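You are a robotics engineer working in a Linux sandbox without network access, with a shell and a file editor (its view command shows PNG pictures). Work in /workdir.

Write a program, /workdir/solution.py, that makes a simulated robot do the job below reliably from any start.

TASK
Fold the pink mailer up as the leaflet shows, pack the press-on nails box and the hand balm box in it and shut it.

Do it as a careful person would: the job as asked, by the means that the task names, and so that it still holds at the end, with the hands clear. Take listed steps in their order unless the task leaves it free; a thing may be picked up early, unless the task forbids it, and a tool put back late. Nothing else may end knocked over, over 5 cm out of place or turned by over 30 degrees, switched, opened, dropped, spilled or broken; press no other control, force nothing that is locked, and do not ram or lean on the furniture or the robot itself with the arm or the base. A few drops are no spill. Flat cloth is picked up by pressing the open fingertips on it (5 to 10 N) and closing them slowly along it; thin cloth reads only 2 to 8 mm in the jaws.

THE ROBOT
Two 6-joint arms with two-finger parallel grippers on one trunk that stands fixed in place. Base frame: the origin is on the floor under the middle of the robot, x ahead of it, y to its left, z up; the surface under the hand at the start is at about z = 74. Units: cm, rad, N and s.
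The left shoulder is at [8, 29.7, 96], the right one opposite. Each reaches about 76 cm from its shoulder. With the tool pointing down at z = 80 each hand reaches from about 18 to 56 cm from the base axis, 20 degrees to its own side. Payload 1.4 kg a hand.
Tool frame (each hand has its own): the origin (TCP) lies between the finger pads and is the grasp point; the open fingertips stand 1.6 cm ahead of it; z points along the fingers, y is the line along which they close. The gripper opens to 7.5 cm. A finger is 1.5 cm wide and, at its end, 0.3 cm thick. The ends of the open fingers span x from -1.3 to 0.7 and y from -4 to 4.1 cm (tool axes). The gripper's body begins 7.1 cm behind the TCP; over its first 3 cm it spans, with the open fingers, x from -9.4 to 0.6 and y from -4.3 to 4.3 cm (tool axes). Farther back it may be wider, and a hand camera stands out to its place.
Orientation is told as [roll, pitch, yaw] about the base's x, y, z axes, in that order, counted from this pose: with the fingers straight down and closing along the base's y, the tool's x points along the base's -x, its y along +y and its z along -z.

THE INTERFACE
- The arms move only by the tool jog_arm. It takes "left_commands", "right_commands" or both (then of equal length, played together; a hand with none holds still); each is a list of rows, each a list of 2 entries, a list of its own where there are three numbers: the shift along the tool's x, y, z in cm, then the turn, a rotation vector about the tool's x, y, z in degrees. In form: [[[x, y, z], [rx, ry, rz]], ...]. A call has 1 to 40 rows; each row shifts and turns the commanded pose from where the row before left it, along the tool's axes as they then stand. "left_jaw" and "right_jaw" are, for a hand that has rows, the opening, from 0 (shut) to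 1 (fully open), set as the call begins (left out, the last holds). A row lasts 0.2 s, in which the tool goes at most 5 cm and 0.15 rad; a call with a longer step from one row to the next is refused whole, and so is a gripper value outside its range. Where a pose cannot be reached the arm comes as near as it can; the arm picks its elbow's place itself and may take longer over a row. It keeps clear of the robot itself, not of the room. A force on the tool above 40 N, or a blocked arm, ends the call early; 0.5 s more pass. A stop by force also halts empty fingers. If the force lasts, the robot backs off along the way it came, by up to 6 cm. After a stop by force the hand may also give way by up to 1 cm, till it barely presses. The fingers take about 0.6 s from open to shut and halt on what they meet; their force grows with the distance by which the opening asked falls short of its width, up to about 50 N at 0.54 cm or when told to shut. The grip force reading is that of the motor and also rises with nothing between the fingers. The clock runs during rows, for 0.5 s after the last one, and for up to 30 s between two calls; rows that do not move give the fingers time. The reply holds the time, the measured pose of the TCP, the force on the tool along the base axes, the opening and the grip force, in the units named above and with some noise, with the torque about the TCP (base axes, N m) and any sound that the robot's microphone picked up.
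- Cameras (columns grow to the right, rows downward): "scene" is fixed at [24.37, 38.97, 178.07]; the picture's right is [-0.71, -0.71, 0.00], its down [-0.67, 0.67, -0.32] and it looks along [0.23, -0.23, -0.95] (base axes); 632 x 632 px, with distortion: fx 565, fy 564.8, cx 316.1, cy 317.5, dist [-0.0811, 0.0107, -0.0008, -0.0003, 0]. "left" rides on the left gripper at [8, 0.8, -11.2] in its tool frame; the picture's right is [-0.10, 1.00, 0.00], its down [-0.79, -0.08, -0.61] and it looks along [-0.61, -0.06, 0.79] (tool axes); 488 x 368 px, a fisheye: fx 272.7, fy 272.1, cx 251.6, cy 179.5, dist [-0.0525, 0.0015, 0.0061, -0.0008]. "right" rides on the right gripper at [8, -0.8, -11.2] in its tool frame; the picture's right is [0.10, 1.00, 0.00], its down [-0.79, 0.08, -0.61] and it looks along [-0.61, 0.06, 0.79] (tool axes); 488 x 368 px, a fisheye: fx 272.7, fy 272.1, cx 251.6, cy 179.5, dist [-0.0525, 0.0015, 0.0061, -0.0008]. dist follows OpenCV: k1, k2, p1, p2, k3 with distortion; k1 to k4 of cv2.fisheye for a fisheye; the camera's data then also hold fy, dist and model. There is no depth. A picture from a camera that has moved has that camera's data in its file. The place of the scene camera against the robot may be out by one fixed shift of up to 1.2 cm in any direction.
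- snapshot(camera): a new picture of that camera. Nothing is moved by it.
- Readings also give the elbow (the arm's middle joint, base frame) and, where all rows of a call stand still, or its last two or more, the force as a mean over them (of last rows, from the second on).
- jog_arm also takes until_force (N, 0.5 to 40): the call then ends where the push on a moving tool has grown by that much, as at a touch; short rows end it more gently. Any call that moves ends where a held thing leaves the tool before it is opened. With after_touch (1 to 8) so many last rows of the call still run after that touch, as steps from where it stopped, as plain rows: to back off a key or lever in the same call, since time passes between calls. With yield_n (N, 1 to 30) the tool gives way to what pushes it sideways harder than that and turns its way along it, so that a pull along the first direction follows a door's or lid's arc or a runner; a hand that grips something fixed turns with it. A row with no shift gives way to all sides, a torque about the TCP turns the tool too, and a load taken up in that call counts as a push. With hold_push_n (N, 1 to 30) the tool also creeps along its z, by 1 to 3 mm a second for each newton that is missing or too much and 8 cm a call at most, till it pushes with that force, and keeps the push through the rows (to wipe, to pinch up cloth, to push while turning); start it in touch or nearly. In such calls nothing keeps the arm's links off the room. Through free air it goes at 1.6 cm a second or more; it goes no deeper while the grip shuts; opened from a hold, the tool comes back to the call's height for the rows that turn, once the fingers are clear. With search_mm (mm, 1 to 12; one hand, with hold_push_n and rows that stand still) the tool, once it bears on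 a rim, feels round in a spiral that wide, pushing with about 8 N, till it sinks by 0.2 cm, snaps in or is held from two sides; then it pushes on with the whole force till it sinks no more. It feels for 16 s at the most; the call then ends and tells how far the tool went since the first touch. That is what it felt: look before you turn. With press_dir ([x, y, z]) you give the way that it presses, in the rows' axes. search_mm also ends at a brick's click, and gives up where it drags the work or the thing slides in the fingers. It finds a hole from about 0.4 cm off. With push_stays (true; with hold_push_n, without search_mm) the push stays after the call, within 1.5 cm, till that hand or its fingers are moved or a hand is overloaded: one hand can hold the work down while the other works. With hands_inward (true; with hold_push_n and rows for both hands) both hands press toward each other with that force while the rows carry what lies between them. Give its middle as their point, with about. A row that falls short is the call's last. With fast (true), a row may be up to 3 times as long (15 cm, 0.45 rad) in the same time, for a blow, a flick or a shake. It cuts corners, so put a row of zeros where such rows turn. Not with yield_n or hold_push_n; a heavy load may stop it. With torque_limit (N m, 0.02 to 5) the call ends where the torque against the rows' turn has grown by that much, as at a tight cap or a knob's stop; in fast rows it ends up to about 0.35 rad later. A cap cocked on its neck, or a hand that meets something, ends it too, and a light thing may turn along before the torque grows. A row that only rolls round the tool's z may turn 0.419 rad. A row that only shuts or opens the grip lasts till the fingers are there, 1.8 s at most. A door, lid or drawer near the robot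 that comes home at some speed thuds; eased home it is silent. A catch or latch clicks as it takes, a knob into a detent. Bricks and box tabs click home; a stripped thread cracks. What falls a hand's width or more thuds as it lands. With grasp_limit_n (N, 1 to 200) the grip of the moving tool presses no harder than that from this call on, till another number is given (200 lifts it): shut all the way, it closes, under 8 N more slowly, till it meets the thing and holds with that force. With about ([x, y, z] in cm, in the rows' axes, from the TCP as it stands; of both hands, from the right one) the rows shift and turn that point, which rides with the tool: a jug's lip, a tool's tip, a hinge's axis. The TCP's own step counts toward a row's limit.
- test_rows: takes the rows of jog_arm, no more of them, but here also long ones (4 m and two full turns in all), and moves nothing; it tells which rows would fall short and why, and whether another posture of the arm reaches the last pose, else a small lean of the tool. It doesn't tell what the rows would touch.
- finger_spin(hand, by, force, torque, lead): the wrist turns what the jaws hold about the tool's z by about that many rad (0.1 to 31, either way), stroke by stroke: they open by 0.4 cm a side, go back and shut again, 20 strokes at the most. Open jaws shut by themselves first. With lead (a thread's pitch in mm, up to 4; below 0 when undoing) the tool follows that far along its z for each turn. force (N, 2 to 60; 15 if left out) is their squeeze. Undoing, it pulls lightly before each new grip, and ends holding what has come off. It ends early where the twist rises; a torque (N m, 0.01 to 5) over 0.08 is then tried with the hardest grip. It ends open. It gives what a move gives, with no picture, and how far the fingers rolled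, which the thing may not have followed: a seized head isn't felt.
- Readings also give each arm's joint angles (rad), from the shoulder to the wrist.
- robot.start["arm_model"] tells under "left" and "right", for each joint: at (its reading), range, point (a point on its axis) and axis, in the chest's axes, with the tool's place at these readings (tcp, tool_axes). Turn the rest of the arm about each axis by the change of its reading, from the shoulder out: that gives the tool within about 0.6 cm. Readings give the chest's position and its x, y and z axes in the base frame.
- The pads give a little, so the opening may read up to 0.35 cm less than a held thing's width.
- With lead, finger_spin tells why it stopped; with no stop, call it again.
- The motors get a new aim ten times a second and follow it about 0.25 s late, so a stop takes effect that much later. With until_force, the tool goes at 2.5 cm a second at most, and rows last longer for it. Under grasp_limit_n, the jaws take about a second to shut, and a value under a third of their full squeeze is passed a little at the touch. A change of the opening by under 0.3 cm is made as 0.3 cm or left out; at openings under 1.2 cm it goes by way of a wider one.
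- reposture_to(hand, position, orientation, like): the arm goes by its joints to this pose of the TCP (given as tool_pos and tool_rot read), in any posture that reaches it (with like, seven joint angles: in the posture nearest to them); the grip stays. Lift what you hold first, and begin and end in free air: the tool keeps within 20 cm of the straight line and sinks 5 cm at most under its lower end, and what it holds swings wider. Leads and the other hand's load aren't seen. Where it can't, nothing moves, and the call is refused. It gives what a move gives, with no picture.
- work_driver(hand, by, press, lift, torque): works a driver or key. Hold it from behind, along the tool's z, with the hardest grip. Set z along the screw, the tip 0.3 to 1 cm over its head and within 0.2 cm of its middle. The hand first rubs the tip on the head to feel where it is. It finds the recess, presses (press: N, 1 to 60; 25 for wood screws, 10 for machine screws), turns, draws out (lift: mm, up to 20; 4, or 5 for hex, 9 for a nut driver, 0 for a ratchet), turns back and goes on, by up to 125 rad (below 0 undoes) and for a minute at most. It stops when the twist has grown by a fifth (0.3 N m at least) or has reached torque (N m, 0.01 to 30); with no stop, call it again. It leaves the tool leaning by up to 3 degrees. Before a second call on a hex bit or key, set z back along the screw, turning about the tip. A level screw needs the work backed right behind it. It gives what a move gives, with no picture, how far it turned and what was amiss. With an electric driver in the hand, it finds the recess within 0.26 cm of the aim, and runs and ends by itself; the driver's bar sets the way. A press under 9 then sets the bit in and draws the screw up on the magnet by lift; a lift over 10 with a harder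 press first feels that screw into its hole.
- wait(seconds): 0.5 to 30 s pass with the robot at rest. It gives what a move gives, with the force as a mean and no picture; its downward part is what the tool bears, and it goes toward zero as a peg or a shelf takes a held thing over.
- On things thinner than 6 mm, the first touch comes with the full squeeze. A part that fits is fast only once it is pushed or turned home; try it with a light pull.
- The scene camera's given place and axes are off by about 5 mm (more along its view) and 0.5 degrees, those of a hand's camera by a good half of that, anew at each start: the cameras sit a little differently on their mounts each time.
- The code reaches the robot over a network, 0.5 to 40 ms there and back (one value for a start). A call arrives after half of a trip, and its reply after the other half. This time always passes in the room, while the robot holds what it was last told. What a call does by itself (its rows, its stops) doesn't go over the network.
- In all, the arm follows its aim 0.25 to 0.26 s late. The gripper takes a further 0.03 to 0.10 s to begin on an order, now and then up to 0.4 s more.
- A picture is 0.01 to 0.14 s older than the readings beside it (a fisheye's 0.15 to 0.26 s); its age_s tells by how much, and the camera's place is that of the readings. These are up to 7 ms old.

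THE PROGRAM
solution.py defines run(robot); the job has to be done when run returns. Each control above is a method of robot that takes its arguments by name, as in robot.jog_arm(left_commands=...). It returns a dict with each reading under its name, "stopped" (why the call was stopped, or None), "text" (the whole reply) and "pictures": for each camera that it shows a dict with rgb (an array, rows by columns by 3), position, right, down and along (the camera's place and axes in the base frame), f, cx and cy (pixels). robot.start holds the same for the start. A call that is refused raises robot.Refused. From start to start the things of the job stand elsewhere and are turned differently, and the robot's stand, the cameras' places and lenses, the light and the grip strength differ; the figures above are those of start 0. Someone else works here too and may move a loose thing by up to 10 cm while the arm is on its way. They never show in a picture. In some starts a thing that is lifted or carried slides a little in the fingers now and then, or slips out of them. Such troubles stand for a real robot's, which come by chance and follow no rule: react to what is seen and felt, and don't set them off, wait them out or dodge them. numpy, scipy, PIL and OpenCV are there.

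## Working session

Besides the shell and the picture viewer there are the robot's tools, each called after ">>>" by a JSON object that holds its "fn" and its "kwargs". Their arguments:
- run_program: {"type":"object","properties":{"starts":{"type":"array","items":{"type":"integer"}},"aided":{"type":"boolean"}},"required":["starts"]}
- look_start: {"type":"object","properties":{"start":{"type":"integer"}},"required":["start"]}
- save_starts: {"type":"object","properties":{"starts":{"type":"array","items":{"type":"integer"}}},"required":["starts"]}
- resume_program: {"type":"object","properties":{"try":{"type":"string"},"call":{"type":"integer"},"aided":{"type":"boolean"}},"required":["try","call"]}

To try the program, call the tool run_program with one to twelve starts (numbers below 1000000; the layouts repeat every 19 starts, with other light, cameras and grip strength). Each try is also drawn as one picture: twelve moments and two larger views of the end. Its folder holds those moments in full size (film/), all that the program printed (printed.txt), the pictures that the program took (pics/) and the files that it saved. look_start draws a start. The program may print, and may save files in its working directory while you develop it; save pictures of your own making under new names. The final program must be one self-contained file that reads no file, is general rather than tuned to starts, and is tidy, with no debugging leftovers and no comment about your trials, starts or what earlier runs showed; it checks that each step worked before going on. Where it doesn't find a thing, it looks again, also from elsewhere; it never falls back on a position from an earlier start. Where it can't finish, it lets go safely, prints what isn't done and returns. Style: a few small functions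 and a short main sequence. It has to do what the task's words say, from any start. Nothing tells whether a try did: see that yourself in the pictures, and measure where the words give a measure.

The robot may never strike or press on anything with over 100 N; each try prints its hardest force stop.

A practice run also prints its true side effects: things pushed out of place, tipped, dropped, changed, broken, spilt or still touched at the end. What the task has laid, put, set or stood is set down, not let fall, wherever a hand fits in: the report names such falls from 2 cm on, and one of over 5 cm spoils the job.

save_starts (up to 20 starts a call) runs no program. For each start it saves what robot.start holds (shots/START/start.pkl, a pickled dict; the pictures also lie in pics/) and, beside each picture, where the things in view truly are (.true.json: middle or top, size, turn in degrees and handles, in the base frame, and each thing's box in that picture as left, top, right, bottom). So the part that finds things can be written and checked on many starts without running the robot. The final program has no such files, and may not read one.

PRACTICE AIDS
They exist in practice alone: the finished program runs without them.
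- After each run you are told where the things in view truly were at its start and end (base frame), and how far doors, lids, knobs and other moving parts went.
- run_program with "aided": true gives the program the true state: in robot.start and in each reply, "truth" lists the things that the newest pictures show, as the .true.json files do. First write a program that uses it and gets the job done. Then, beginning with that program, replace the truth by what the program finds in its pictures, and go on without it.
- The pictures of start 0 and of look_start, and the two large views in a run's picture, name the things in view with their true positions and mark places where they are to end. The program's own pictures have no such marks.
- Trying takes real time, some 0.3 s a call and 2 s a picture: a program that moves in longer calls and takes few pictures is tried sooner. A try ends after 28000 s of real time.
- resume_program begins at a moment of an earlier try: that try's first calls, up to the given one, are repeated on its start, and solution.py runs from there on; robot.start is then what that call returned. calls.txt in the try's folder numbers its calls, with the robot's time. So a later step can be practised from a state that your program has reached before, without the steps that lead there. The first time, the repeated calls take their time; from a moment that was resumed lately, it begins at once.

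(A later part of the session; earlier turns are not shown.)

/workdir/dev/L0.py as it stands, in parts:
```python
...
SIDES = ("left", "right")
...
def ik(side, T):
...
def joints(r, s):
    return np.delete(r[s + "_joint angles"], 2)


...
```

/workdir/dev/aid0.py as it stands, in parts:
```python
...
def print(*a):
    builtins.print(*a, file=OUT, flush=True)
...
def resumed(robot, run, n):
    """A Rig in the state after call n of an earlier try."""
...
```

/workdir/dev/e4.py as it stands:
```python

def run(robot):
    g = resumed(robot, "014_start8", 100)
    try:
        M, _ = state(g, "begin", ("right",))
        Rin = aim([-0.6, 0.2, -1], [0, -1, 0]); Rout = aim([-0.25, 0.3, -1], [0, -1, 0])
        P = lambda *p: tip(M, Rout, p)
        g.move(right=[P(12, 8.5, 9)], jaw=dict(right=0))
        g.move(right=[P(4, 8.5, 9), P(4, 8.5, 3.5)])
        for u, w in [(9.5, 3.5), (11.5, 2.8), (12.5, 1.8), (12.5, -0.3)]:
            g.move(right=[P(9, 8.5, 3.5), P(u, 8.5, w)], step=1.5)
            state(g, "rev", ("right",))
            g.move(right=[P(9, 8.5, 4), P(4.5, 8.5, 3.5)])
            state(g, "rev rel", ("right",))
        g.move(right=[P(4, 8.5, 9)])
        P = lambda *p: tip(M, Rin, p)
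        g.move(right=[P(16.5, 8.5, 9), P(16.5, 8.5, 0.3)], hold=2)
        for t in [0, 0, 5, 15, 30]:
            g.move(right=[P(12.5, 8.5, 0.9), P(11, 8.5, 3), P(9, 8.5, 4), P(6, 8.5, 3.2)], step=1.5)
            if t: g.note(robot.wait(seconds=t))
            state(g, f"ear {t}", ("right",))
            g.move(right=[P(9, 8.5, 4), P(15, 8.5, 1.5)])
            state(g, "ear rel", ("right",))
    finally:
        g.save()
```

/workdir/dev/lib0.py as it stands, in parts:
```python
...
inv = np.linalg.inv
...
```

```bash
cd /workdir; cat runs/015*/out.txt
```

```text
## begin 101 ([36.1, 3.1, 74.1], -81.0, 0) Rt=10 Ri=3 RB=103 | unseen F,RF,lid,T
## rev 105 ([36.1, 3.1, 74.1], -81.0, 0) Rt=10 Ri=3 RB=65 | unseen F,RF,lid,T
## rev rel 107 ([36.1, 3.1, 74.1], -81.0, 0) Rt=10 RB=83 | unseen F,Ri,RF,T
## rev 109 ([36.1, 3.1, 74.1], -81.0, 0) Rt=10 Ri=3 RB=30 | unseen F,RF,lid,T
## rev rel 111 ([36.1, 3.1, 74.1], -81.0, 0) Rt=10 RB=62 | unseen F,Ri,RF,T
## rev 113 ([36.1, 3.1, 74.1], -81.0, 0) Rt=10 Ri=3 RB=11 | unseen F,RF,lid,T
## rev rel 115 ([36.1, 3.1, 74.1], -81.0, 0) Rt=10 RB=43 | unseen F,Ri,RF,T
## rev 117 ([36.1, 3.1, 74.1], -81.0, 0) Rt=10 Ri=3 | unseen F,RF,lid,T
## rev rel 119 ([36.1, 3.1, 74.1], -81.0, 0) Rt=10 RB=31 | unseen F,Ri,RF,T
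## ear 0 123 ([36.1, 3.1, 74.1], -81.0, 0) Rt=10 Ri=3 RB=128 | unseen F,RF,Lw,T
## ear rel 125 ([36.1, 3.1, 74.1], -81.0, 0) Rt=10 Ri=3 RB=53 | unseen F,RF,lid,T
## ear 0 127 ([36.1, 3.1, 74.1], -81.0, 0) Rt=10 Ri=3 RB=128 | unseen F,RF,Lw,T
## ear rel 129 ([36.1, 3.1, 74.1], -81.0, 0) Rt=10 Ri=3 RB=54 | unseen F,RF,lid,T
## ear 5 132 ([36.1, 3.0, 74.1], -80.0, 0) Rt=10 Ri=3 RB=128 | unseen F,RF,Lw,T
## ear rel 134 ([36.1, 3.0, 74.1], -80.0, 0) Rt=10 Ri=3 RB=58 | unseen F,RF,lid,T
## ear 15 137 ([36.1, 3.0, 74.1], -80.0, 0) Rt=10 RB=127 | unseen F,Ri,RF,T
## ear rel 139 ([36.1, 3.0, 74.1], -80.0, 0) Rt=10 Ri=3 RB=58 | unseen F,RF,lid,T
## ear 30 142 ([36.1, 3.0, 74.1], -80.0, 0) Rt=10 Ri=3 RB=128 | unseen F,RF,Lw,T
## ear rel 144 ([36.1, 3.0, 74.1], -80.0, 0) Rt=10 Ri=3 RB=58 | unseen F,RF,lid,T
```

```bash
cd /workdir/dev
cat > t.py <<'EOF'
from L0 import *
import glob
np.set_printoptions(precision=2, suppress=True, linewidth=200)
for d in ['002_start0','005_start7','003_start8']:
    L=pickle.load(open(f'/workdir/runs/{d}/log.pkl','rb'))
    print(d)
    prev={}
    n=0
    for e in L:
        r=e['r']
        if 'left_tool_pos' not in r: continue
        for s in SIDES:
            q=joints(r,s); qc=ik(s,e['cmd'][s])
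            if s in prev and np.abs(q-prev[s]).max()>0.01 and n<16:
                print(s[0],'dq',np.degrees(q-prev[s]).round(0),'lag',np.degrees(qc-q),r[s+'_ft_force'],r[s+'_tool_pos']); n+=1
            prev[s]=q
EOF
python3 t.py
cat > t2.py <<'EOF'
import json,numpy as np,cv2
im=np.full((900,800,3),255,np.uint8)
P=lambda x,y:(int(400-y*8),int(880-x*10))
for s in range(19):
    T={t['name']:t for t in json.load(open(f'/workdir/shots/{s}/pics/000_scene.true.json'))['things']}
    a,b=T.get('press-on nails box'),T.get('hand balm box')
    if a and b:
        c=(np.array(a['centre'])+b['centre'])[:2]/2; y=np.radians(a['yaw']); e=np.array([np.cos(y),np.sin(y)]); f=np.array([-e[1],e[0]])
        pts=[c+7*i*e+10*j*f for i,j in[(1,1),(1,-1),(-1,-1),(-1,1)]]
        cv2.polylines(im,[np.array([P(*p) for p in pts])],True,(0,0,0),1); cv2.putText(im,str(s),P(*c),0,0.5,(0,0,255),1)
    m=T.get('pink mailer')
    if m:
        c=np.array(m['centre'][:2]); y=np.radians(m['yaw']+90); cv2.arrowedLine(im,P(*c),P(*(c+5*np.array([np.cos(y),np.sin(y)]))),(255,0,255),1); cv2.putText(im,str(s),P(*c),0,0.5,(255,0,0),1)
    print(s,[ (k[:8],T[k]['centre'][:2],T[k].get('yaw')) for k in T if 'moves' not in T[k] and 'centre' in T[k]])
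for x in range(10,90,10): cv2.putText(im,str(x),P(x,48),0,0.4,(0,128,0),1); cv2.line(im,P(x,45),P(x,-50),(200,230,200))
for y in range(-40,50,10): cv2.putText(im,str(y),P(2,y),0,0.4,(0,128,0),1); cv2.line(im,P(5,y),P(85,y),(200,230,200))
cv2.imwrite('/workdir/v/a.png',im)
EOF
python3 t2.py
```

```text
002_start0
l dq [  1.   0. -10.  11.   0.   1.] lag [ 0.39  0.11 -1.12  0.52  0.27  0.56] [-4.4, 2.1, -2.7] [34.82, 24.18, 99.6]
l dq [ -7.  15. -21.   6.   0.  -7.] lag [ -3.09  12.3  -20.     8.08   0.27  -3.09] [-6.7, -0.3, -3.9] [41.4, 27.74, 100.03]
l dq [ 12. -21.  29.  -7.   0.  12.] lag [-4.54  6.02 -8.    1.73  0.27 -4.43] [5.5, -0.8, 3.0] [31.7, 22.01, 99.73]
l dq [ 21.  14.   4. -18.  -0.  21.] lag [-5.01  4.22 -6.44  1.91  0.39 -4.9 ] [-4.1, 4.4, -0.8] [31.37, 8.3, 89.94]
l dq [-21. -14.  -3.  18.   0. -21.] lag [-5.11  5.9  -8.8   2.07  0.39 -5.11] [1.0, -1.2, -0.6] [31.53, 21.75, 99.36]
l dq [ -8.  12.  10. -24.   0.  -8.] lag [-3.89  7.18 -9.44  3.16  0.27 -4.01] [-2.0, -0.3, 2.1] [36.84, 25.66, 88.35]
l dq [ 34.   4. -10.   6.   0.  34.] lag [ 0.28  0.64 -0.79  0.65  0.22  0.45] [-3.7, 4.0, -0.9] [30.04, 5.1, 90.07]
l dq [  7.  12.   3. -16.   0.   7.] lag [ 0.35  0.79  0.3  -0.14  0.22  0.47] [0.3, -0.4, 0.2] [28.41, -0.13, 80.6]
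l dq [ 0.  2.  1. -3.  0.  0.] lag [ 0.24  0.66  0.37 -0.2   0.22  0.35] [1.1, 0.2, 1.7] [28.38, -0.17, 78.56]
l dq [ 0.  1.  1. -2.  0.  0.] lag [ 0.24  0.82  0.22 -0.15  0.22  0.35] [0.2, 0.3, 1.8] [28.33, -0.14, 77.6]
l dq [ 0.  1.  0. -1.  0.  0.] lag [ 0.24  0.72  0.31 -0.25  0.22  0.35] [-0.4, -0.7, 1.0] [28.35, -0.18, 77.08]
l dq [ 0.  1.  0. -1.  0.  0.] lag [ 0.24  0.81  0.09 -0.12  0.22  0.35] [1.7, 0.2, 1.6] [28.32, -0.14, 76.57]
l dq [ 0.  1.  0. -1.  0.  0.] lag [ 0.24  0.67  0.26 -0.03  0.22  0.35] [0.6, 0.2, 1.2] [28.38, -0.21, 76.03]
l dq [-0.  1. -1.  1. -0. -0.] lag [ 0.35  6.12  1.27 -6.96  0.5   0.47] [-3.1, 5.7, 24.0] [28.38, -0.21, 75.53]
l dq [ 0. -2. -0.  4.  0.  0.] lag [ 0.18 -0.83 -0.26  0.21  0.5   0.35] [1.1, -0.1, -2.0] [27.73, 0.25, 77.45]
l dq [-109.  -29.  -11.   39.    1.  -49.] lag [-0.26  0.9  -1.28  0.7  -0.13 -0.36] [-1.8, -5.4, -3.3] [19.95, 54.73, 99.89]
005_start7
l dq [ 27.  15.  -3. -12.  -0.  27.] lag [ 0.3   0.99 -1.3   0.   -0.3   0.3 ] [-4.1, 4.4, -0.2] [32.69, 7.55, 84.1]
l dq [-16. -21.  12. -15. -48. -95.] lag [-0.19  0.71 -0.88  0.74 -0.36 -0.59] [-6.1, 0.4, -1.9] [37.81, 7.98, 95.01]
r dq [  4.   9. -12.   3.   0.   4.] lag [ 0.24  0.66 -0.42  0.19  0.22  0.35] [-4.8, -2.1, -0.6] [38.0, -16.12, 92.25]
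l dq [ -8.  -9.  20. -64. -13.  48.] lag [-0.13 -0.41  0.31 -0.82 -0.26  0.52] [3.3, -1.7, 1.6] [42.07, 7.94, 103.73]
r dq [ 12.   8.   5. -14.  -0.  11.] lag [ 0.29  0.97 -0.02 -0.23  0.39  0.51] [0.2, 0.2, 1.6] [36.11, -8.03, 84.6]
r dq [  5.   2.  -2.   1.   0. -40.] lag [ 0.16  0.54 -0.54  0.26 -0.01 -0.2 ] [-3.9, -3.1, 0.0] [35.97, -8.1, 84.12]
r dq [  4.  -2.   5.  -1.   0. -41.] lag [ 0.27 -0.82  0.41 -0.47 -0.01 -0.35] [2.4, 2.2, -0.7] [35.99, -8.21, 83.68]
r dq [  2.  -6.  10.  -4.   0. -43.] lag [ 0.24 -0.74  0.32 -0.29 -0.01 -0.28] [3.5, 2.1, 0.8] [36.01, -8.2, 83.7]
r dq [ -0.  -4.   5.  -2.   0. -26.] lag [-13.05   4.73  -7.97   2.64  -0.13 196.97] [0.7, 0.8, -0.6] [35.82, -7.9, 83.73]
003_start8
l dq [ 0.  6.  2. -8. -0. -0.] lag [-0.13  2.72  0.41 -2.53  0.5  -0.21] [-1.5, 2.3, 11.4] [26.11, 8.15, 76.16]
l dq [ -6.  16. -28.  18.  -3.  -5.] lag [-0.62  1.6  -0.32 -6.52  3.08  1.33] [-7.4, 4.1, 8.0] [33.35, 6.4, 76.23]
l dq [-0. -6. -3.  5.  2.  1.] lag [-0.22 -0.62 -0.68  0.42  0.62  0.53] [-1.8, 1.5, -1.6] [35.45, 6.02, 80.93]
l dq [-17. -15.  29. -28. -22. -12.] lag [-0.3  -0.49  0.3  -0.43 -0.81 -0.3 ] [4.3, -1.1, -1.6] [35.78, 11.73, 81.19]
l dq [  0.   3.  13. -21.  -2.   3.] lag [ 1.46  3.96  1.77 -3.57  2.56  0.15] [0.4, 8.2, 19.5] [33.18, 11.69, 76.11]
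r dq [ 64.  17.  17. -33.  -1.  62.] lag [ 0.32  0.71 -0.69 -0.21  0.5   0.09] [-4.3, -2.6, 1.0] [32.48, -17.74, 83.75]
r dq [  0.  12.   4. -17.   0.   0.] lag [ 0.2   1.04  0.48 -0.8   0.5   0.09] [0.3, 0.1, 6.4] [33.21, -17.42, 75.5]
r dq [ 5.  2. -3.  3.  5.  5.] lag [ 1.31  1.41 -0.39 -2.3  -4.19  1.2 ] [-2.5, -6.2, 6.0] [32.95, -16.03, 75.45]
r dq [ 1. -2. -2.  4. -2.  1.] lag [ 0.84 -0.93 -0.71  0.07 -2.07  0.73] [-1.3, -3.7, -2.9] [32.52, -14.76, 77.38]
r dq [-7. -4.  4. -1. -1. -7.] lag [-0.09 -0.83  0.38 -0.25 -0.58 -0.32] [2.6, 2.6, -2.3] [32.83, -18.69, 78.28]
r dq [-21.  -2.   4.   1. -45. -23.] lag [-0.2   0.18 -0.35 -0.01 -0.51  0.05] [-5.1, 1.8, 0.8] [32.83, -19.17, 83.06]
r dq [ -1.  15.   1. -16.  -1.  -0.] lag [ 0.32  1.44  0.17 -1.5   0.69  0.17] [-1.3, -1.1, 7.3] [33.17, -19.12, 75.23]
r dq [ 4. -1.  1. -6.  1.  9.] lag [ 3.21  1.7   1.06 -3.64 -0.51  0.77] [0.6, -14.4, 12.8] [33.75, -17.06, 75.33]
r dq [ 3. -4.  1.  1.  2.  1.] lag [ 1.58 -0.99  0.57  1.   -2.74  1.52] [3.4, -5.0, -2.7] [33.77, -16.26, 76.63]
r dq [ -8.   0.  -3.  13.  -2. -12.] lag [-0.28 -0.26 -0.33  0.47 -0.67 -0.07] [-2.7, 0.8, 0.2] [32.79, -20.15, 77.81]
r dq [  0.  -7.  -3.  13. -14.  -2.] lag [-0.11 -1.03 -0.07  0.13 -0.82  0.1 ] [1.9, -1.4, -3.2] [32.64, -17.46, 85.46]
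0 [('pink mai', [34.7, 26.0], -59.0), ('press-on', [57.0, -14.2], 16.0), ('hand bal', [54.5, -5.2], 16.0), ('guest to', [28.6, -39.0], None)]
1 [('pink mai', [31.6, 16.9], -119.0), ('press-on', [58.2, -20.2], -137.0), ('hand bal', [64.6, -27.0], -137.0), ('guest to', [33.6, -44.0], None)]
2 [('pink mai', [41.9, 27.5], -104.0), ('press-on', [47.8, -6.7], 169.0), ('hand bal', [46.1, -15.8], 169.0), ('guest to', [33.6, -34.0], None)]
3 [('pink mai', [28.9, 16.5], -118.0), ('press-on', [40.5, -13.8], -125.0), ('hand bal', [48.1, -19.1], -125.0), ('guest to', [23.6, -39.0], None)]
4 [('pink mai', [41.3, 6.8], -120.0), ('press-on', [57.3, -21.1], -113.0), ('hand bal', [65.9, -24.7], -113.0)]
5 [('pink mai', [22.4, 12.5], -80.0), ('press-on', [55.6, -18.8], -180.0), ('hand bal', [55.7, -28.1], -180.0), ('guest to', [23.6, -44.0], None)]
6 [('pink mai', [26.3, 16.2], -90.0), ('press-on', [53.8, -13.5], 135.0), ('hand bal', [47.2, -20.0], 135.0), ('guest to', [23.6, -39.0], None)]
7 [('pink mai', [37.1, 5.5], -66.0), ('press-on', [49.1, -24.0], 175.0), ('hand bal', [48.3, -33.3], 175.0)]
8 [('pink mai', [26.1, 8.5], -93.0), ('press-on', [46.8, -28.3], -105.0), ('hand bal', [55.8, -30.7], -105.0), ('guest to', [23.6, -49.0], None)]
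9 [('pink mai', [29.8, 18.8], -108.0), ('press-on', [41.9, -17.1], -66.0), ('hand bal', [50.5, -13.4], -66.0), ('guest to', [28.6, -39.0], None)]
10 [('pink mai', [23.1, 21.4], -75.0), ('press-on', [42.0, -9.3], -92.0), ('hand bal', [51.3, -9.6], -92.0), ('guest to', [23.6, -39.0], None)]
11 [('pink mai', [29.3, 7.1], -67.0), ('press-on', [42.4, -19.4], -154.0), ('hand bal', [46.5, -27.8], -154.0), ('guest to', [23.6, -49.0], None)]
12 [('pink mai', [38.9, 15.9], -80.0), ('press-on', [49.1, -14.3], -118.0), ('hand bal', [57.3, -18.7], -118.0), ('guest to', [33.6, -44.0], None)]
13 [('pink mai', [25.3, 19.0], -73.0), ('press-on', [43.3, -13.6], -115.0), ('hand bal', [51.8, -17.5], -115.0), ('guest to', [23.6, -44.0], None)]
14 [('pink mai', [40.3, 29.8], -68.0), ('press-on', [62.0, -13.9], 97.0), ('hand bal', [52.7, -15.1], 97.0), ('guest to', [33.6, -34.0], None)]
15 [('pink mai', [30.2, 20.7], -66.0), ('press-on', [40.7, -21.2], 86.0), ('hand bal', [31.5, -20.6], 86.0), ('order bo', [36.2, -20.9], 86.0)]
16 [('pink mai', [33.1, 16.2], -129.0), ('press-on', [60.0, -24.6], -6.0), ('hand bal', [61.0, -15.4], -6.0), ('guest to', [28.6, -44.0], None)]
17 [('pink mai', [38.6, 9.8], -62.0), ('press-on', [60.5, -25.1], -84.0), ('hand bal', [69.8, -24.2], -84.0), ('guest to', [33.6, -49.0], None)]
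18 [('pink mai', [27.5, 16.4], -116.0), ('press-on', [45.8, -12.5], -135.0), ('hand bal', [52.4, -19.1], -135.0), ('guest to', [28.6, -39.0], None)]
```

View /workdir/v/a.png

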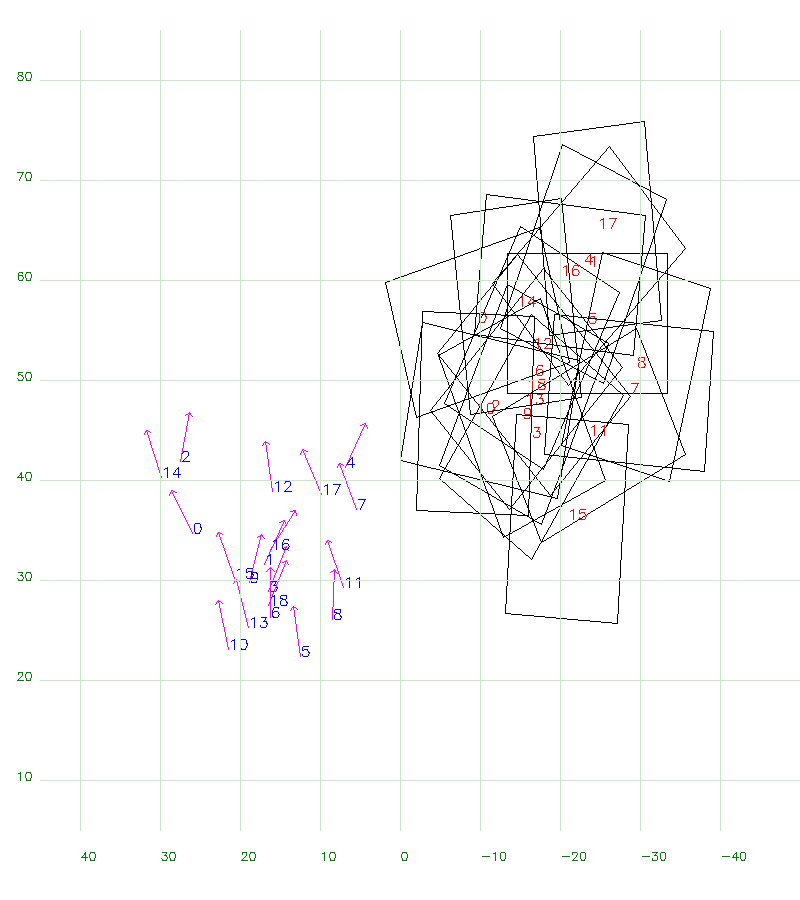

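```bash
cd /workdir/dev && mkdir -p old && mv e1.py e2.py e3.py e4.py lib0.py kin0.py t.py t2.py old/ && cat > p1_geo.py <<'EOF'
import cv2
import numpy as np
from numpy.linalg import inv, norm
from scipy.optimize import least_squares
from scipy.spatial.transform import Rotation

# ---------------------------------------------------------------- geometry

TABLE = 74.0
X, Y, Z = np.eye(3)
DOWN = np.diag([-1.0, 1.0, -1.0])


def unit(v):
    return np.asarray(v, float) / norm(v)


def cos(degrees):
    return np.cos(np.radians(degrees))


def sin(degrees):
    return np.sin(np.radians(degrees))


def turn(axis, degrees=1.0):
    return cv2.Rodrigues(np.radians(np.asarray(axis, float) * degrees))[0]


def turn_vector(R):
    return Rotation.from_matrix(R).as_rotvec(degrees=True)


def pose(R=np.eye(3), p=(0, 0, 0)):
    T = np.eye(4)
    T[:3, :3], T[:3, 3] = R, p
    return T


def flat_pose(x, y, yaw, z=TABLE):
    return pose(turn(Z, yaw), (x, y, z))


def apply(T, points):
    return np.asarray(points, float) @ T[:3, :3].T + T[:3, 3]


def between(A, B, t):
    return pose(A[:3, :3] @ turn(turn_vector(A[:3, :3].T @ B[:3, :3]), t), A[:3, 3] * (1 - t) + B[:3, 3] * t)


def aim(fingers, camera_side):
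    """Tool axes with the fingers along one direction and the camera toward another."""
    z = unit(fingers)
    y = unit(np.cross(z, camera_side))
    return np.array([np.cross(y, z), y, z]).T


# ---------------------------------------------------------------- arms

HANDS = ("left", "right")
SIDE = {"left": -1, "right": 1}
OTHER = {"left": "right", "right": "left"}
JOINT_LOW = np.degrees([-2.5, -1.536, 0.44, -1.536, 0.035, -2.059])
JOINT_HIGH = np.degrees([2.5, 2.059, 3.054, 1.536, 3.107, 2.059])
JOINT_LAG = np.array([0.25, 0.8, 0.6, 0.3, 0.28, 0.35])
JOINT_SAG = np.array([0, 0, 0.2, 0, 0, 0])
UPPER_ARM, FOREARM, FOREARM_BEND = 26.4, np.hypot(24.5, 6.0), np.arctan2(6.0, 24.5)
WRIST_TO_TCP = np.array([4.4, 0, 16.63])
FLANGE = turn(Y, 90)


def shoulder(hand):
    return np.array([6, -30 * SIDE[hand], 96.0])


def forward(hand, q):
    s = SIDE[hand]
    R1 = turn(Z, s * q[0])
    R3 = R1 @ turn(Y, q[1] + q[2] - 90)
    R4 = R3 @ turn(Y, q[3])
    wrist = R1 @ [2 + UPPER_ARM * sin(q[1]), 0, UPPER_ARM * cos(q[1])] + R3 @ [24.5, 0, 6] + R4 @ [7.4, 0, 0]
    R = R4 @ turn(Z, s * (90 - q[4])) @ turn(X, s * q[5]) @ FLANGE
    return pose(R, shoulder(hand) + wrist + R @ WRIST_TO_TCP)


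def inverse(hand, T):
    s = SIDE[hand]
    wrist = apply(T, -WRIST_TO_TCP) - shoulder(hand)
    yaw = np.arctan2(wrist[1], wrist[0])
    R = turn(Z, -np.degrees(yaw)) @ T[:3, :3] @ FLANGE.T
    pitch = np.arctan2(-R[0, 0], -R[2, 0]) + np.pi / 2
    swing, roll = np.arcsin(R[1, 0]), np.arctan2(-R[1, 2], R[1, 1])
    r, z = np.hypot(wrist[0], wrist[1]) - 2 - 7.4 * np.cos(pitch), wrist[2] + 7.4 * np.sin(pitch)
    elbow = np.arccos(np.clip((r * r + z * z - UPPER_ARM ** 2 - FOREARM ** 2) / (2 * UPPER_ARM * FOREARM), -1, 1))
    lift = np.arctan2(r, z) - np.arctan2(FOREARM * np.sin(elbow), UPPER_ARM + FOREARM * np.cos(elbow))
    elbow += FOREARM_BEND
    return np.degrees([s * yaw, lift, elbow, pitch + np.pi / 2 - lift - elbow, np.pi / 2 - s * swing, s * roll])


def joint_room(hand, T):
    """Degrees left to the nearest joint limit; below zero the pose is out of reach."""
    q = inverse(hand, T)
    return min((q - JOINT_LOW).min(), (JOINT_HIGH - q).min())
EOF
cat > p2_rig.py <<'EOF'


class Trouble(Exception):
    """A step cannot be finished."""


class Arms:
    """Moves both hands along true poses, making up for joint friction and joint offsets."""

    def __init__(self, robot):
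        self.robot, self.reply = robot, robot.start
        self.offset = {h: np.zeros(6) for h in HANDS}
        self.drive = {h: np.zeros(6) for h in HANDS}
        self.sent = {h: self.read_pose(h) for h in HANDS}
        self.goal = dict(self.sent)
        self.heard = ""

    def read_pose(self, hand):
        R = Rotation.from_euler("xyz", self.reply[hand + "_tool_rot"]).as_matrix() @ DOWN
        return pose(R, self.reply[hand + "_tool_pos"])

    def where(self, hand):
        return forward(hand, inverse(hand, self.read_pose(hand)) + self.offset[hand])

    def opening(self, hand):
        return self.reply[hand + "_gripper_width"]

    def take(self, reply):
        self.reply = reply
        self.heard += reply["text"]

    def wait(self, seconds):
        self.take(self.robot.wait(seconds=seconds))

    def reposture(self, hand, T):
        rpy = Rotation.from_matrix(T[:3, :3] @ DOWN).as_euler("xyz")
        self.take(self.robot.reposture_to(hand=hand, position=T[:3, 3].tolist(), orientation=rpy.tolist()))
        self.sent[hand] = self.goal[hand] = T

    def command(self, hand, T):
        """The pose to ask for so that the hand, coming from its last goal, stops at T."""
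        q = inverse(hand, T)
        self.drive[hand] = np.clip(self.drive[hand] + (q - inverse(hand, self.goal[hand])) / 0.3, -1, 1)
        self.goal[hand] = T
        return forward(hand, q - self.offset[hand] + JOINT_LAG * self.drive[hand] - JOINT_SAG)

    def row(self, hand, T):
        T = self.command(hand, T)
        step = inv(self.sent[hand]) @ T
        share = min(1, 4.9 / (norm(step[:3, 3]) + 1e-9), 8.5 / (norm(turn_vector(step[:3, :3])) + 1e-9))
        step = between(np.eye(4), step, share)
        self.sent[hand] = self.sent[hand] @ step
        return [step[:3, 3].tolist(), turn_vector(step[:3, :3]).tolist()]

    def move(self, paths, speed=18.0, jaws=None, hold=0, **options):
        """Run each hand through its list of poses (cm/s); jaws gives openings in cm. False if cut short."""
        points = {}
        for hand, path in paths.items():
            points[hand] = []
            for A, B in zip([self.goal[hand]] + path, path or [self.goal[hand]]):
                step = inv(A) @ B
                n = int(max(norm(step[:3, 3]) * 5 / speed, norm(turn_vector(step[:3, :3])) / 7.5)) + 1
                points[hand] += [between(A, B, (k + 1) / n) for k in range(n)]
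        count = max(map(len, points.values())) + hold
        options.update({h + "_jaw": width / 7.5 for h, width in (jaws or {}).items()})
        for first in range(0, count, 40):
            rows = {h + "_commands": [self.row(h, p[min(k, len(p) - 1)]) for k in range(first, min(first + 40, count))]
                    for h, p in points.items()}
            self.take(self.robot.jog_arm(**rows, **options))
            if self.reply["stopped"] or "out of reach" in self.reply["text"]:
                for hand in HANDS if self.reply["stopped"] else paths:
                    self.sent[hand], self.goal[hand] = self.read_pose(hand), self.where(hand)
                return False
        return True
EOF
cat > aid.py <<'EOF'

import builtins, pickle, copy, sys, traceback
OUT = open("out.txt", "w") if "robot_dev" not in sys.modules else sys.stdout
def print(*a):
    builtins.print(*a, file=OUT, flush=True)
np.set_printoptions(precision=2, suppress=True, linewidth=200)
SHORT = {"front wall": "F", "back wall": "B", "right outer wall": "Ro", "left outer wall": "Lo", "right wall top": "Rt", "left wall top": "Lt",
         "right inner wall": "Ri", "left inner wall": "Li", "right front ear": "RF", "left front ear": "LF", "right back ear": "RB", "left back ear": "LB",
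         "lid": "lid", "left lid wing": "Lw", "right lid wing": "Rw", "tuck flap": "T"}
def truth(r):
    ang, M, info = {}, None, None
    for t in r.get("truth") or []:
        if t["name"] == "pink mailer":
            M = flat_pose(*t["centre"][:2], t["yaw"]); info = (t["centre"], t["yaw"], t["tilt"])
        elif "now" in t:
            ang[SHORT[t["name"][12:]]] = t["now"]
    return M, ang, info
class Spy:
    """Logs every call with its reply."""
    def __init__(self, robot):
        self._robot, self.log, self.start, self.Refused, self.arms, self.tag, self.extra = robot, [], robot.start, robot.Refused, None, "", None
    def __getattr__(self, name):
        def call(**kw):
            f = sys._getframe(1); names = []
            while f and f.f_code.co_name != "run":
                names.append(f.f_code.co_name); f = f.f_back
            r = getattr(self._robot, name)(**kw)
            a = self.arms
            st = copy.deepcopy({k: v for k, v in vars(a).items() if k not in ("robot", "reply", "heard")}) if a else None
            self.log.append(dict(tag=self.tag or ">".join([n for n in names[::-1] if n[0] != "<"][:3]), name=name, r=r, arms=st, extra=copy.deepcopy(self.extra()) if self.extra else None))
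            if r.get("stopped") or "out of reach" in r.get("text", ""):
                print("!! call", len(self.log), r.get("stopped"), [(k, r[k]) for k in r if "reach" in k])
            for k in r:
                if "sound" in k or "hear" in k: print("   sound at call", len(self.log), r[k])
            return r
        return call
    def save(self):
        pickle.dump(self.log, open("log.pkl", "wb"))
def begin(robot, run=None, n=0):
    spy = Spy(robot)
    if run:
        old = pickle.load(open(f"/workdir/runs/{run}/log.pkl", "rb"))[:n]
        spy.start = [e["r"] for e in old if "left_tool_pos" in e["r"]][-1]
        spy.log = [dict(e, r={k: v for k, v in e["r"].items() if k != "pictures"}) for e in old]
    spy.arms = g = Arms(spy)
    if run: vars(g).update(copy.deepcopy(old[-1]["arms"]))
    return g
def state(g, tag, cams=("scene",)):
    A = {}; M = I = None
    g.robot.tag = tag
    for c in cams:
        m, ang, info = truth(g.robot.snapshot(camera=c)); A.update(ang)
        if m is not None: M, I = m, info
    g.robot.tag = ""
    print("##", len(g.robot.log), f"t={g.reply['time_s']}", tag, I, " ".join(f"{k}={A[k]:.0f}" for k in SHORT.values() if k in A and abs(A[k]) > 0.6), "| -", ",".join(k for k in SHORT.values() if k not in A))
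    return M, A
def show(g, s, tag=""):
    M, C = g.where(s), g.goal[s]
    print("  ", len(g.robot.log), tag, s[0], "goal", C[:3, 3].round(1), "err", (M[:3, 3] - C[:3, 3]).round(2), "dq", (inverse(s, M) - inverse(s, C)).round(1), "F", g.reply[s + "_ft_force"], "w", g.opening(s))
EOF
cat > e5.py <<'EOF'

def cal_poses(hand):
    s = SIDE[hand]; M = flat_pose(35, 12, -90)
    def P(z, x, p): R = aim(z, x); return M @ pose(R, np.array(p) - R @ [0, 0, 1.6])
    return [P([-s * .2, .1, -1], -Y, [s * 11, 2, 14]), P([-s * .47, 0, -1], -Y, [s * 18, 0, 8]), P([-s * .47, 0, -1], -Y, [s * 12, 9, 8]), P([-s * .9, 0, -1], -Y, [s * 12, 9, 8]),
            P([-s * .9, .2, -1], Z, [s * 10, 8, 8]), P([-s * .6, .2, -1], Z, [s * 12, -6, 8]), P([-s * 2, .5, -1], Z, [s * 10, 2, 12]), P([-s * .5, .5, -1], [-s, -1, 0], [s * 11, 2, 9]),
            P([-s * .1, .35, -1], -Y, [s * 10, 2, 9]), P([-s * .2, .1, -1], -Y, [s * 11, 2, 14])]

def run(robot):
    g = begin(robot)
    try:
        g.reposture("left", pose(DOWN, (32, 30, 92))); g.reposture("right", pose(DOWN, (32, -15, 92)))
        for a, b in zip(cal_poses("left"), cal_poses("right")):
            if not g.move(dict(left=[a], right=[b]), hold=1): break
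            show(g, "left"); show(g, "right")
            g.robot.snapshot(camera="left"); g.robot.snapshot(camera="right")
        g.move(dict(left=[pose(DOWN, (25, 50, 92))], right=[pose(DOWN, (25, -30, 92))]), jaws=dict(left=0, right=0))
        state(g, "end", ("scene", "left", "right"))
    finally:
        g.robot.save()
EOF
cat > mk.sh <<'EOF'
#!/bin/bash
# usage: mk.sh eN.py  -> solution.py = parts + aid + experiment ; L.py = parts + aid
cd /workdir/dev; cat p[0-9]*.py aid.py > L.py; cat L.py $@ > ../solution.py; cp ../solution.py S.py
EOF
chmod +x mk.sh; touch robot_dev.py; ./mk.sh e5.py; python3 -c "
import robot_dev
from S import *
import L0
for h in HANDS:
    for T in cal_poses(h): print(h, round(joint_room(h,T)), inverse(h,T).round(), np.abs(np.degrees(L0.ik(h,T))-inverse(h,T)).max().round(4), np.abs(forward(h,inverse(h,T))-T).max().round(4))
"
```

```text
left 37 [  6.  15. 107.  51.  79.   7.] 0.0 0.0
left 39 [-13.  27. 110.  49.  66. -14.] 0.0 0.0
left 34 [-2. 41. 86. 54. 65. -3.] 0.0 0.0
left 31 [ -8.  47.  83.  57.  49. -11.] 0.0 0.0
left 27 [-12.  34. 116.  30.  47.  91.] 0.0 0.0
left 25 [-20.   5. 150.  25.  58.  88.] 0.0 0.0
left 25 [-20.  32. 128.  32.  27.  76.] 0.0 0.0
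left 36 [ -8.   8. 139.   9.  63.  43.] 0.0 0.0
left 47 [ 12.   9. 128.  24.  89.  13.] 0.0 0.0
left 37 [  6.  15. 107.  51.  79.   7.] 0.0 0.0
right 33 [39. 35. 79. 55. 85. 40.] 0.0 0.0
right 56 [ 26.  28. 108.  32.  68.  28.] 0.0 0.0
right 41 [28. 50. 71. 47. 68. 30.] 0.0 0.0
right 50 [23. 47. 85. 30. 52. 29.] 0.0 0.0
right -20 [ 27.  35. 117.  -2.  58. 138.] 0.0 0.0
right -37 [ 43.  11. 147.  -7.  75. 155.] 0.0 0.0
right -36 [ 28.  32. 143. -50.  48. 154.] 0.0 0.0
right 34 [ 37.  19. 127.  -1.  86.  84.] 0.0 0.0
right 51 [ 46.  33.  93.  37. 100.  45.] 0.0 0.0
right 33 [39. 35. 79. 55. 85. 40.] 0.0 0.0
```

```bash
cd /workdir/dev && python3 - <<'EOF'
s=open('e5.py').read()
s=s.replace("P([-s * .9, .2, -1], Z, [s * 10, 8, 8]), P([-s * .6, .2, -1], Z, [s * 12, -6, 8]), P([-s * 2, .5, -1], Z, [s * 10, 2, 12])","P([-s * .9, .2, -1], U, [s * 10, 8, 8]), P([-s * .6, .2, -1], U, [s * 12, -6, 8]), P([-s * 2, .5, -1], U, [s * 10, 2, 12])")
s=s.replace("M = flat_pose(35, 12, -90)","M = flat_pose(35, 12, -90); U = Z if s < 0 else Z - 1.2 * Y")
open('e5.py','w').write(s)
EOF
./mk.sh e5.py; python3 -c "
import robot_dev
from S import *
print([round(joint_room('right',T)) for T in cal_poses('right')])
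"
```

```text
[33, 56, 41, 50, 49, 42, 23, 34, 51, 33]
```

>>> {"fn": "run_program", "kwargs": {"starts": [12,7,17], "aided": true}}

```text
start 12: the program ran to its end; ended at 25 s after 36 calls; force stops 0; side effects: none; picture: runs/016_start12/film.png
truly, at the start (base frame, cm): pink mailer middle [38.9, 15.9, 74.1], turned -80.0 degrees; press-on nails box middle [49.1, -14.3, 75.6], turned -118.0 degrees; pink mailer inside top [39.3, 16.0, 74.3], turned -80.0 degrees; hand balm box middle [57.3, -18.7, 75.6], turned -118.0 degrees; pink mailer front wall middle [30.5, 14.4, 74.1], turned to 0.0 degrees (shut 90.0, open 0.0); guest towel middle [33.6, -44.0, 76.1], its own corners [[29.2, -39.2, 74.3], [35.2, -45.5, 74.6], [41.5, -54.0, 74.6], [38.8, -33.4, 74.5]], 35% lying open; pink mailer left front ear middle [28.5, 25.7, 74.1], turned to -0.0 degrees (shut 90.0, open 0.0); pink mailer left outer wall middle [36.7, 28.0, 74.1], turned to -0.0 degrees (shut 90.0, open 0.0); pink mailer back wall middle [47.3, 17.5, 74.1], turned to -0.0 degrees (shut 90.0, open 0.0); pink mailer left wall top middle [36.1, 31.2, 74.1], turned to 0.0 degrees (shut 90.0, open 0.0); pink mailer left back ear middle [45.1, 28.7, 74.1], turned to 0.0 degrees (shut 90.0, open 0.0); pink mailer right front ear middle [32.6, 3.1, 74.1], turned to -0.0 degrees (shut 90.0, open 0.0); pink mailer left inner wall middle [35.5, 34.3, 74.1], turned to 0.0 degrees (shut 90.0, open 0.0); pink mailer right outer wall middle [41.1, 3.9, 74.1], turned to -0.0 degrees (shut 90.0, open 0.0); pink mailer right back ear middle [49.2, 6.1, 74.1], turned to 0.0 degrees (shut 90.0, open 0.0); pink mailer right wall top middle [41.6, 0.7, 74.1], turned to 0.0 degrees (shut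 90.0, open 0.0)
truly, at the end (base frame, cm): pink mailer middle [38.9, 15.9, 74.1], turned -80.0 degrees; press-on nails box middle [49.1, -14.3, 75.6], turned -118.0 degrees; pink mailer inside top [39.3, 16.0, 74.3], turned -80.0 degrees; hand balm box middle [57.3, -18.7, 75.6], turned -118.0 degrees; guest towel middle [33.6, -44.0, 76.1], its own corners [[29.2, -39.2, 74.3], [35.2, -45.5, 74.6], [41.5, -54.0, 74.6], [38.8, -33.4, 74.5]], 35% lying open; pink mailer left inner wall middle [35.5, 34.3, 74.1], turned to 0.0 degrees (shut 90.0, open 0.0); staff t-shirt middle [40.6, 68.8, 79.0], its own corners (two of the hem, then the upper outer ends) [[44.9, 78.8, 74.6], [43.1, 75.5, 74.5], [36.6, 78.5, 77.5], [38.1, 78.5, 74.8]], the middle of its top edge [38.4, 63.0, 82.2], 12% lying open; wash tub middle [40.0, 68.5, 78.0], turned 0.0 degrees; pink mailer left wall top middle [36.1, 31.2, 74.1], turned to 0.0 degrees (shut 90.0, open 0.0); pink mailer left front ear middle [28.5, 25.7, 74.1], turned to -0.0 degrees (shut 90.0, open 0.0); pink mailer left outer wall middle [36.7, 28.0, 74.1], turned to -0.0 degrees (shut 90.0, open 0.0); pink mailer left back ear middle [45.1, 28.7, 74.1], turned to 0.0 degrees (shut 90.0, open 0.0); order board middle [53.1, -16.4, 74.4], turned -118.0 degrees; pink mailer right inner wall middle [42.2, -2.4, 74.1], turned to 0.0 degrees (shut 90.0, open 0.0); pink mailer right front ear middle [32.6, 3.1, 74.1], turned to -0.0 degrees (shut 90.0, open 0.0); pink mailer right wall top middle [41.6, 0.7, 74.1], turned to 0.0 degrees (shut 90.0, open 0.0)
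truly, parts that move: pink mailer front wall turns from 90 (shut) to 0 (open) degrees: 0 at the start, 0 to 0 on the way, 0 at the end; pink mailer left front ear turns from 90 (shut) to 0 (open) degrees: -0 at the start, -0 to -0 on the way, -0 at the end; pink mailer left outer wall turns from 90 (shut) to 0 (open) degrees: -0 at the start, -0 to -0 on the way, -0 at the end; pink mailer back wall turns from 90 (shut) to 0 (open) degrees: -0 at the start, -0 to -0 on the way, -0 at the end; pink mailer left wall top turns from 90 (shut) to 0 (open) degrees: 0 at the start, 0 to 0 on the way, 0 at the end; pink mailer left back ear turns from 90 (shut) to 0 (open) degrees: 0 at the start, 0 to 0 on the way, 0 at the end; pink mailer right front ear turns from 90 (shut) to 0 (open) degrees: -0 at the start, -0 to -0 on the way, -0 at the end; pink mailer left inner wall turns from 90 (shut) to 0 (open) degrees: 0 at the start, 0 to 0 on the way, 0 at the end

start 7: the program ran to its end; ended at 24 s after 36 calls; force stops 0; side effects: none; picture: runs/016_start7/film.png
truly, at the start (base frame, cm): pink mailer middle [37.1, 5.5, 74.1], turned -66.0 degrees; press-on nails box middle [49.1, -24.0, 75.6], turned 175.0 degrees; pink mailer inside top [37.5, 5.7, 74.3], turned -66.0 degrees; hand balm box middle [48.3, -33.3, 75.6], turned 175.0 degrees; pink mailer left outer wall middle [32.1, 16.7, 74.1], turned to -0.0 degrees (shut 90.0, open 0.0); pink mailer front wall middle [29.3, 2.0, 74.1], turned to 0.0 degrees (shut 90.0, open 0.0); pink mailer left front ear middle [24.7, 12.6, 74.1], turned to -0.0 degrees (shut 90.0, open 0.0); pink mailer left wall top middle [30.8, 19.7, 74.1], turned to 0.0 degrees (shut 90.0, open 0.0); pink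 mailer back wall middle [44.9, 9.0, 74.1], turned to -0.0 degrees (shut 90.0, open 0.0); pink mailer left back ear middle [40.1, 19.4, 74.1], turned to 0.0 degrees (shut 90.0, open 0.0); pink mailer left inner wall middle [29.5, 22.6, 74.1], turned to 0.0 degrees (shut 90.0, open 0.0); pink mailer right front ear middle [34.1, -8.4, 74.1], turned to -0.0 degrees (shut 90.0, open 0.0); pink mailer right outer wall middle [42.1, -5.7, 74.1], turned to -0.0 degrees (shut 90.0, open 0.0); pink mailer right back ear middle [49.5, -1.5, 74.1], turned to 0.0 degrees (shut 90.0, open 0.0); pink mailer lid middle [52.6, 12.4, 74.1], turned to -0.0 degrees (shut 90.0, open 0.0); pink mailer left lid wing middle [48.5, 21.9, 74.1], turned to 0.0 degrees (shut 90.0, open 0.0)
truly, at the end (base frame, cm): pink mailer middle [37.1, 5.5, 74.1], turned -66.0 degrees; press-on nails box middle [49.1, -24.0, 75.6], turned 175.0 degrees; pink mailer inside top [37.5, 5.7, 74.3], turned -66.0 degrees; hand balm box middle [48.3, -33.3, 75.6], turned 175.0 degrees; staff t-shirt middle [35.6, 58.8, 79.0], its own corners (two of the hem, then the upper outer ends) [[39.9, 68.8, 74.6], [38.1, 65.5, 74.5], [31.6, 68.5, 77.5], [33.1, 68.5, 74.8]], the middle of its top edge [33.4, 53.0, 82.2], 12% lying open; wash tub middle [35.0, 58.5, 78.0], turned 0.0 degrees; guest towel middle [28.6, -54.0, 76.1], its own corners [[24.2, -49.2, 74.3], [30.2, -55.5, 74.6], [36.5, -64.0, 74.6], [33.8, -43.4, 74.5]], 35% lying open; pink mailer right front ear middle [34.1, -8.4, 74.1], turned to -0.0 degrees (shut 90.0, open 0.0); order board middle [48.7, -28.5, 74.4], turned 175.0 degrees; pink mailer right inner wall middle [44.7, -11.5, 74.1], turned to 0.0 degrees (shut 90.0, open 0.0); pink mailer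 left inner wall middle [29.5, 22.6, 74.1], turned to 0.0 degrees (shut 90.0, open 0.0); pink mailer right wall top middle [43.4, -8.6, 74.1], turned to 0.0 degrees (shut 90.0, open 0.0); pink mailer right outer wall middle [42.1, -5.7, 74.1], turned to -0.0 degrees (shut 90.0, open 0.0); pink mailer left wall top middle [30.8, 19.7, 74.1], turned to 0.0 degrees (shut 90.0, open 0.0); pink mailer front wall middle [29.3, 2.0, 74.1], turned to 0.0 degrees (shut 90.0, open 0.0); pink mailer left outer wall middle [32.1, 16.7, 74.1], turned to -0.0 degrees (shut 90.0, open 0.0)
truly, parts that move: pink mailer left outer wall turns from 90 (shut) to 0 (open) degrees: -0 at the start, -0 to -0 on the way, -0 at the end; pink mailer front wall turns from 90 (shut) to 0 (open) degrees: 0 at the start, 0 to 0 on the way, 0 at the end; pink mailer left front ear turns from 90 (shut) to 0 (open) degrees: -0 at the start, -0 to -0 on the way, -0 at the end; pink mailer left wall top turns from 90 (shut) to 0 (open) degrees: 0 at the start, 0 to 0 on the way, 0 at the end; pink mailer back wall turns from 90 (shut) to 0 (open) degrees: -0 at the start, -0 to -0 on the way, -0 at the end; pink mailer left back ear turns from 90 (shut) to 0 (open) degrees: 0 at the start, 0 to 0 on the way, 0 at the end; pink mailer left inner wall turns from 90 (shut) to 0 (open) degrees: 0 at the start, 0 to 0 on the way, 0 at the end; pink mailer right front ear turns from 90 (shut) to 0 (open) degrees: -0 at the start, -0 to -0 on the way, -0 at the end

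start 17: the program ran to its end; ended at 25 s after 36 calls; force stops 0; side effects: none; picture: runs/016_start17/film.png
truly, at the start (base frame, cm): pink mailer middle [38.6, 9.8, 74.1], turned -62.0 degrees; press-on nails box middle [60.5, -25.1, 75.6], turned -84.0 degrees; pink mailer inside top [39.0, 10.0, 74.3], turned -62.0 degrees; hand balm box middle [69.8, -24.2, 75.6], turned -84.0 degrees; guest towel middle [33.6, -49.0, 76.1], its own corners [[29.2, -44.2, 74.3], [35.2, -50.5, 74.6], [41.5, -59.0, 74.6], [38.8, -38.4, 74.5]], 35% lying open; pink mailer front wall middle [31.1, 5.7, 74.1], turned to 0.0 degrees (shut 90.0, open 0.0); pink mailer left front ear middle [25.8, 15.9, 74.1], turned to -0.0 degrees (shut 90.0, open 0.0); pink mailer left outer wall middle [32.8, 20.6, 74.1], turned to -0.0 degrees (shut 90.0, open 0.0); pink mailer right front ear middle [36.7, -4.3, 74.1], turned to -0.0 degrees (shut 90.0, open 0.0); pink mailer left wall top middle [31.3, 23.4, 74.1], turned to 0.0 degrees (shut 90.0, open 0.0); pink mailer back wall middle [46.2, 13.8, 74.1], turned to -0.0 degrees (shut 90.0, open 0.0); pink mailer right outer wall middle [44.4, -1.0, 74.1], turned to -0.0 degrees (shut 90.0, open 0.0); pink mailer left back ear middle [40.6, 23.9, 74.1], turned to 0.0 degrees (shut 90.0, open 0.0); pink mailer left inner wall middle [29.8, 26.2, 74.1], turned to 0.0 degrees (shut 90.0, open 0.0); pink mailer right wall top middle [46.0, -3.9, 74.1], turned to 0.0 degrees (shut 90.0, open 0.0); pink mailer right back ear middle [51.5, 3.7, 74.1], turned to 0.0 degrees (shut 90.0, open 0.0)
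truly, at the end (base frame, cm): pink mailer middle [38.6, 9.8, 74.1], turned -62.0 degrees; press-on nails box middle [60.5, -25.1, 75.6], turned -84.0 degrees; pink mailer inside top [39.0, 10.0, 74.3], turned -62.0 degrees; hand balm box middle [69.8, -24.2, 75.6], turned -84.0 degrees; staff t-shirt middle [40.6, 63.8, 79.0], its own corners (two of the hem, then the upper outer ends) [[44.9, 73.8, 74.6], [43.1, 70.5, 74.5], [36.6, 73.5, 77.5], [38.1, 73.5, 74.8]], the middle of its top edge [38.4, 58.0, 82.2], 12% lying open; wash tub middle [40.0, 63.5, 78.0], turned 0.0 degrees; guest towel middle [33.6, -49.0, 76.1], its own corners [[29.2, -44.2, 74.3], [35.2, -50.5, 74.6], [41.5, -59.0, 74.6], [38.8, -38.4, 74.5]], 35% lying open; pink mailer left inner wall middle [29.8, 26.2, 74.1], turned to 0.0 degrees (shut 90.0, open 0.0); pink mailer left wall top middle [31.3, 23.4, 74.1], turned to 0.0 degrees (shut 90.0, open 0.0); pink mailer right front ear middle [36.7, -4.3, 74.1], turned to -0.0 degrees (shut 90.0, open 0.0); pink mailer left back ear middle [40.6, 23.9, 74.1], turned to 0.0 degrees (shut 90.0, open 0.0); pink mailer left outer wall middle [32.8, 20.6, 74.1], turned to -0.0 degrees (shut 90.0, open 0.0); pink mailer right inner wall middle [47.5, -6.7, 74.1], turned to 0.0 degrees (shut 90.0, open 0.0); pink mailer left lid wing middle [48.7, 26.9, 74.1], turned to 0.0 degrees (shut 90.0, open 0.0); pink mailer right wall top middle [46.0, -3.9, 74.1], turned to 0.0 degrees (shut 90.0, open 0.0); pink mailer left front ear middle [25.8, 15.9, 74.1], turned to -0.0 degrees (shut 90.0, open 0.0)
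truly, parts that move: pink mailer front wall turns from 90 (shut) to 0 (open) degrees: 0 at the start, 0 to 0 on the way, 0 at the end; pink mailer left front ear turns from 90 (shut) to 0 (open) degrees: -0 at the start, -0 to -0 on the way, -0 at the end; pink mailer left outer wall turns from 90 (shut) to 0 (open) degrees: -0 at the start, -0 to -0 on the way, -0 at the end; pink mailer right front ear turns from 90 (shut) to 0 (open) degrees: -0 at the start, -0 to -0 on the way, -0 at the end; pink mailer left wall top turns from 90 (shut) to 0 (open) degrees: 0 at the start, 0 to 0 on the way, 0 at the end; pink mailer back wall turns from 90 (shut) to 0 (open) degrees: -0 at the start, -0 to -0 on the way, -0 at the end; pink mailer right outer wall turns from 90 (shut) to 0 (open) degrees: -0 at the start, -0 to -0 on the way, -0 at the end; pink mailer left back ear turns from 90 (shut) to 0 (open) degrees: 0 at the start, 0 to 0 on the way, 0 at the end
```

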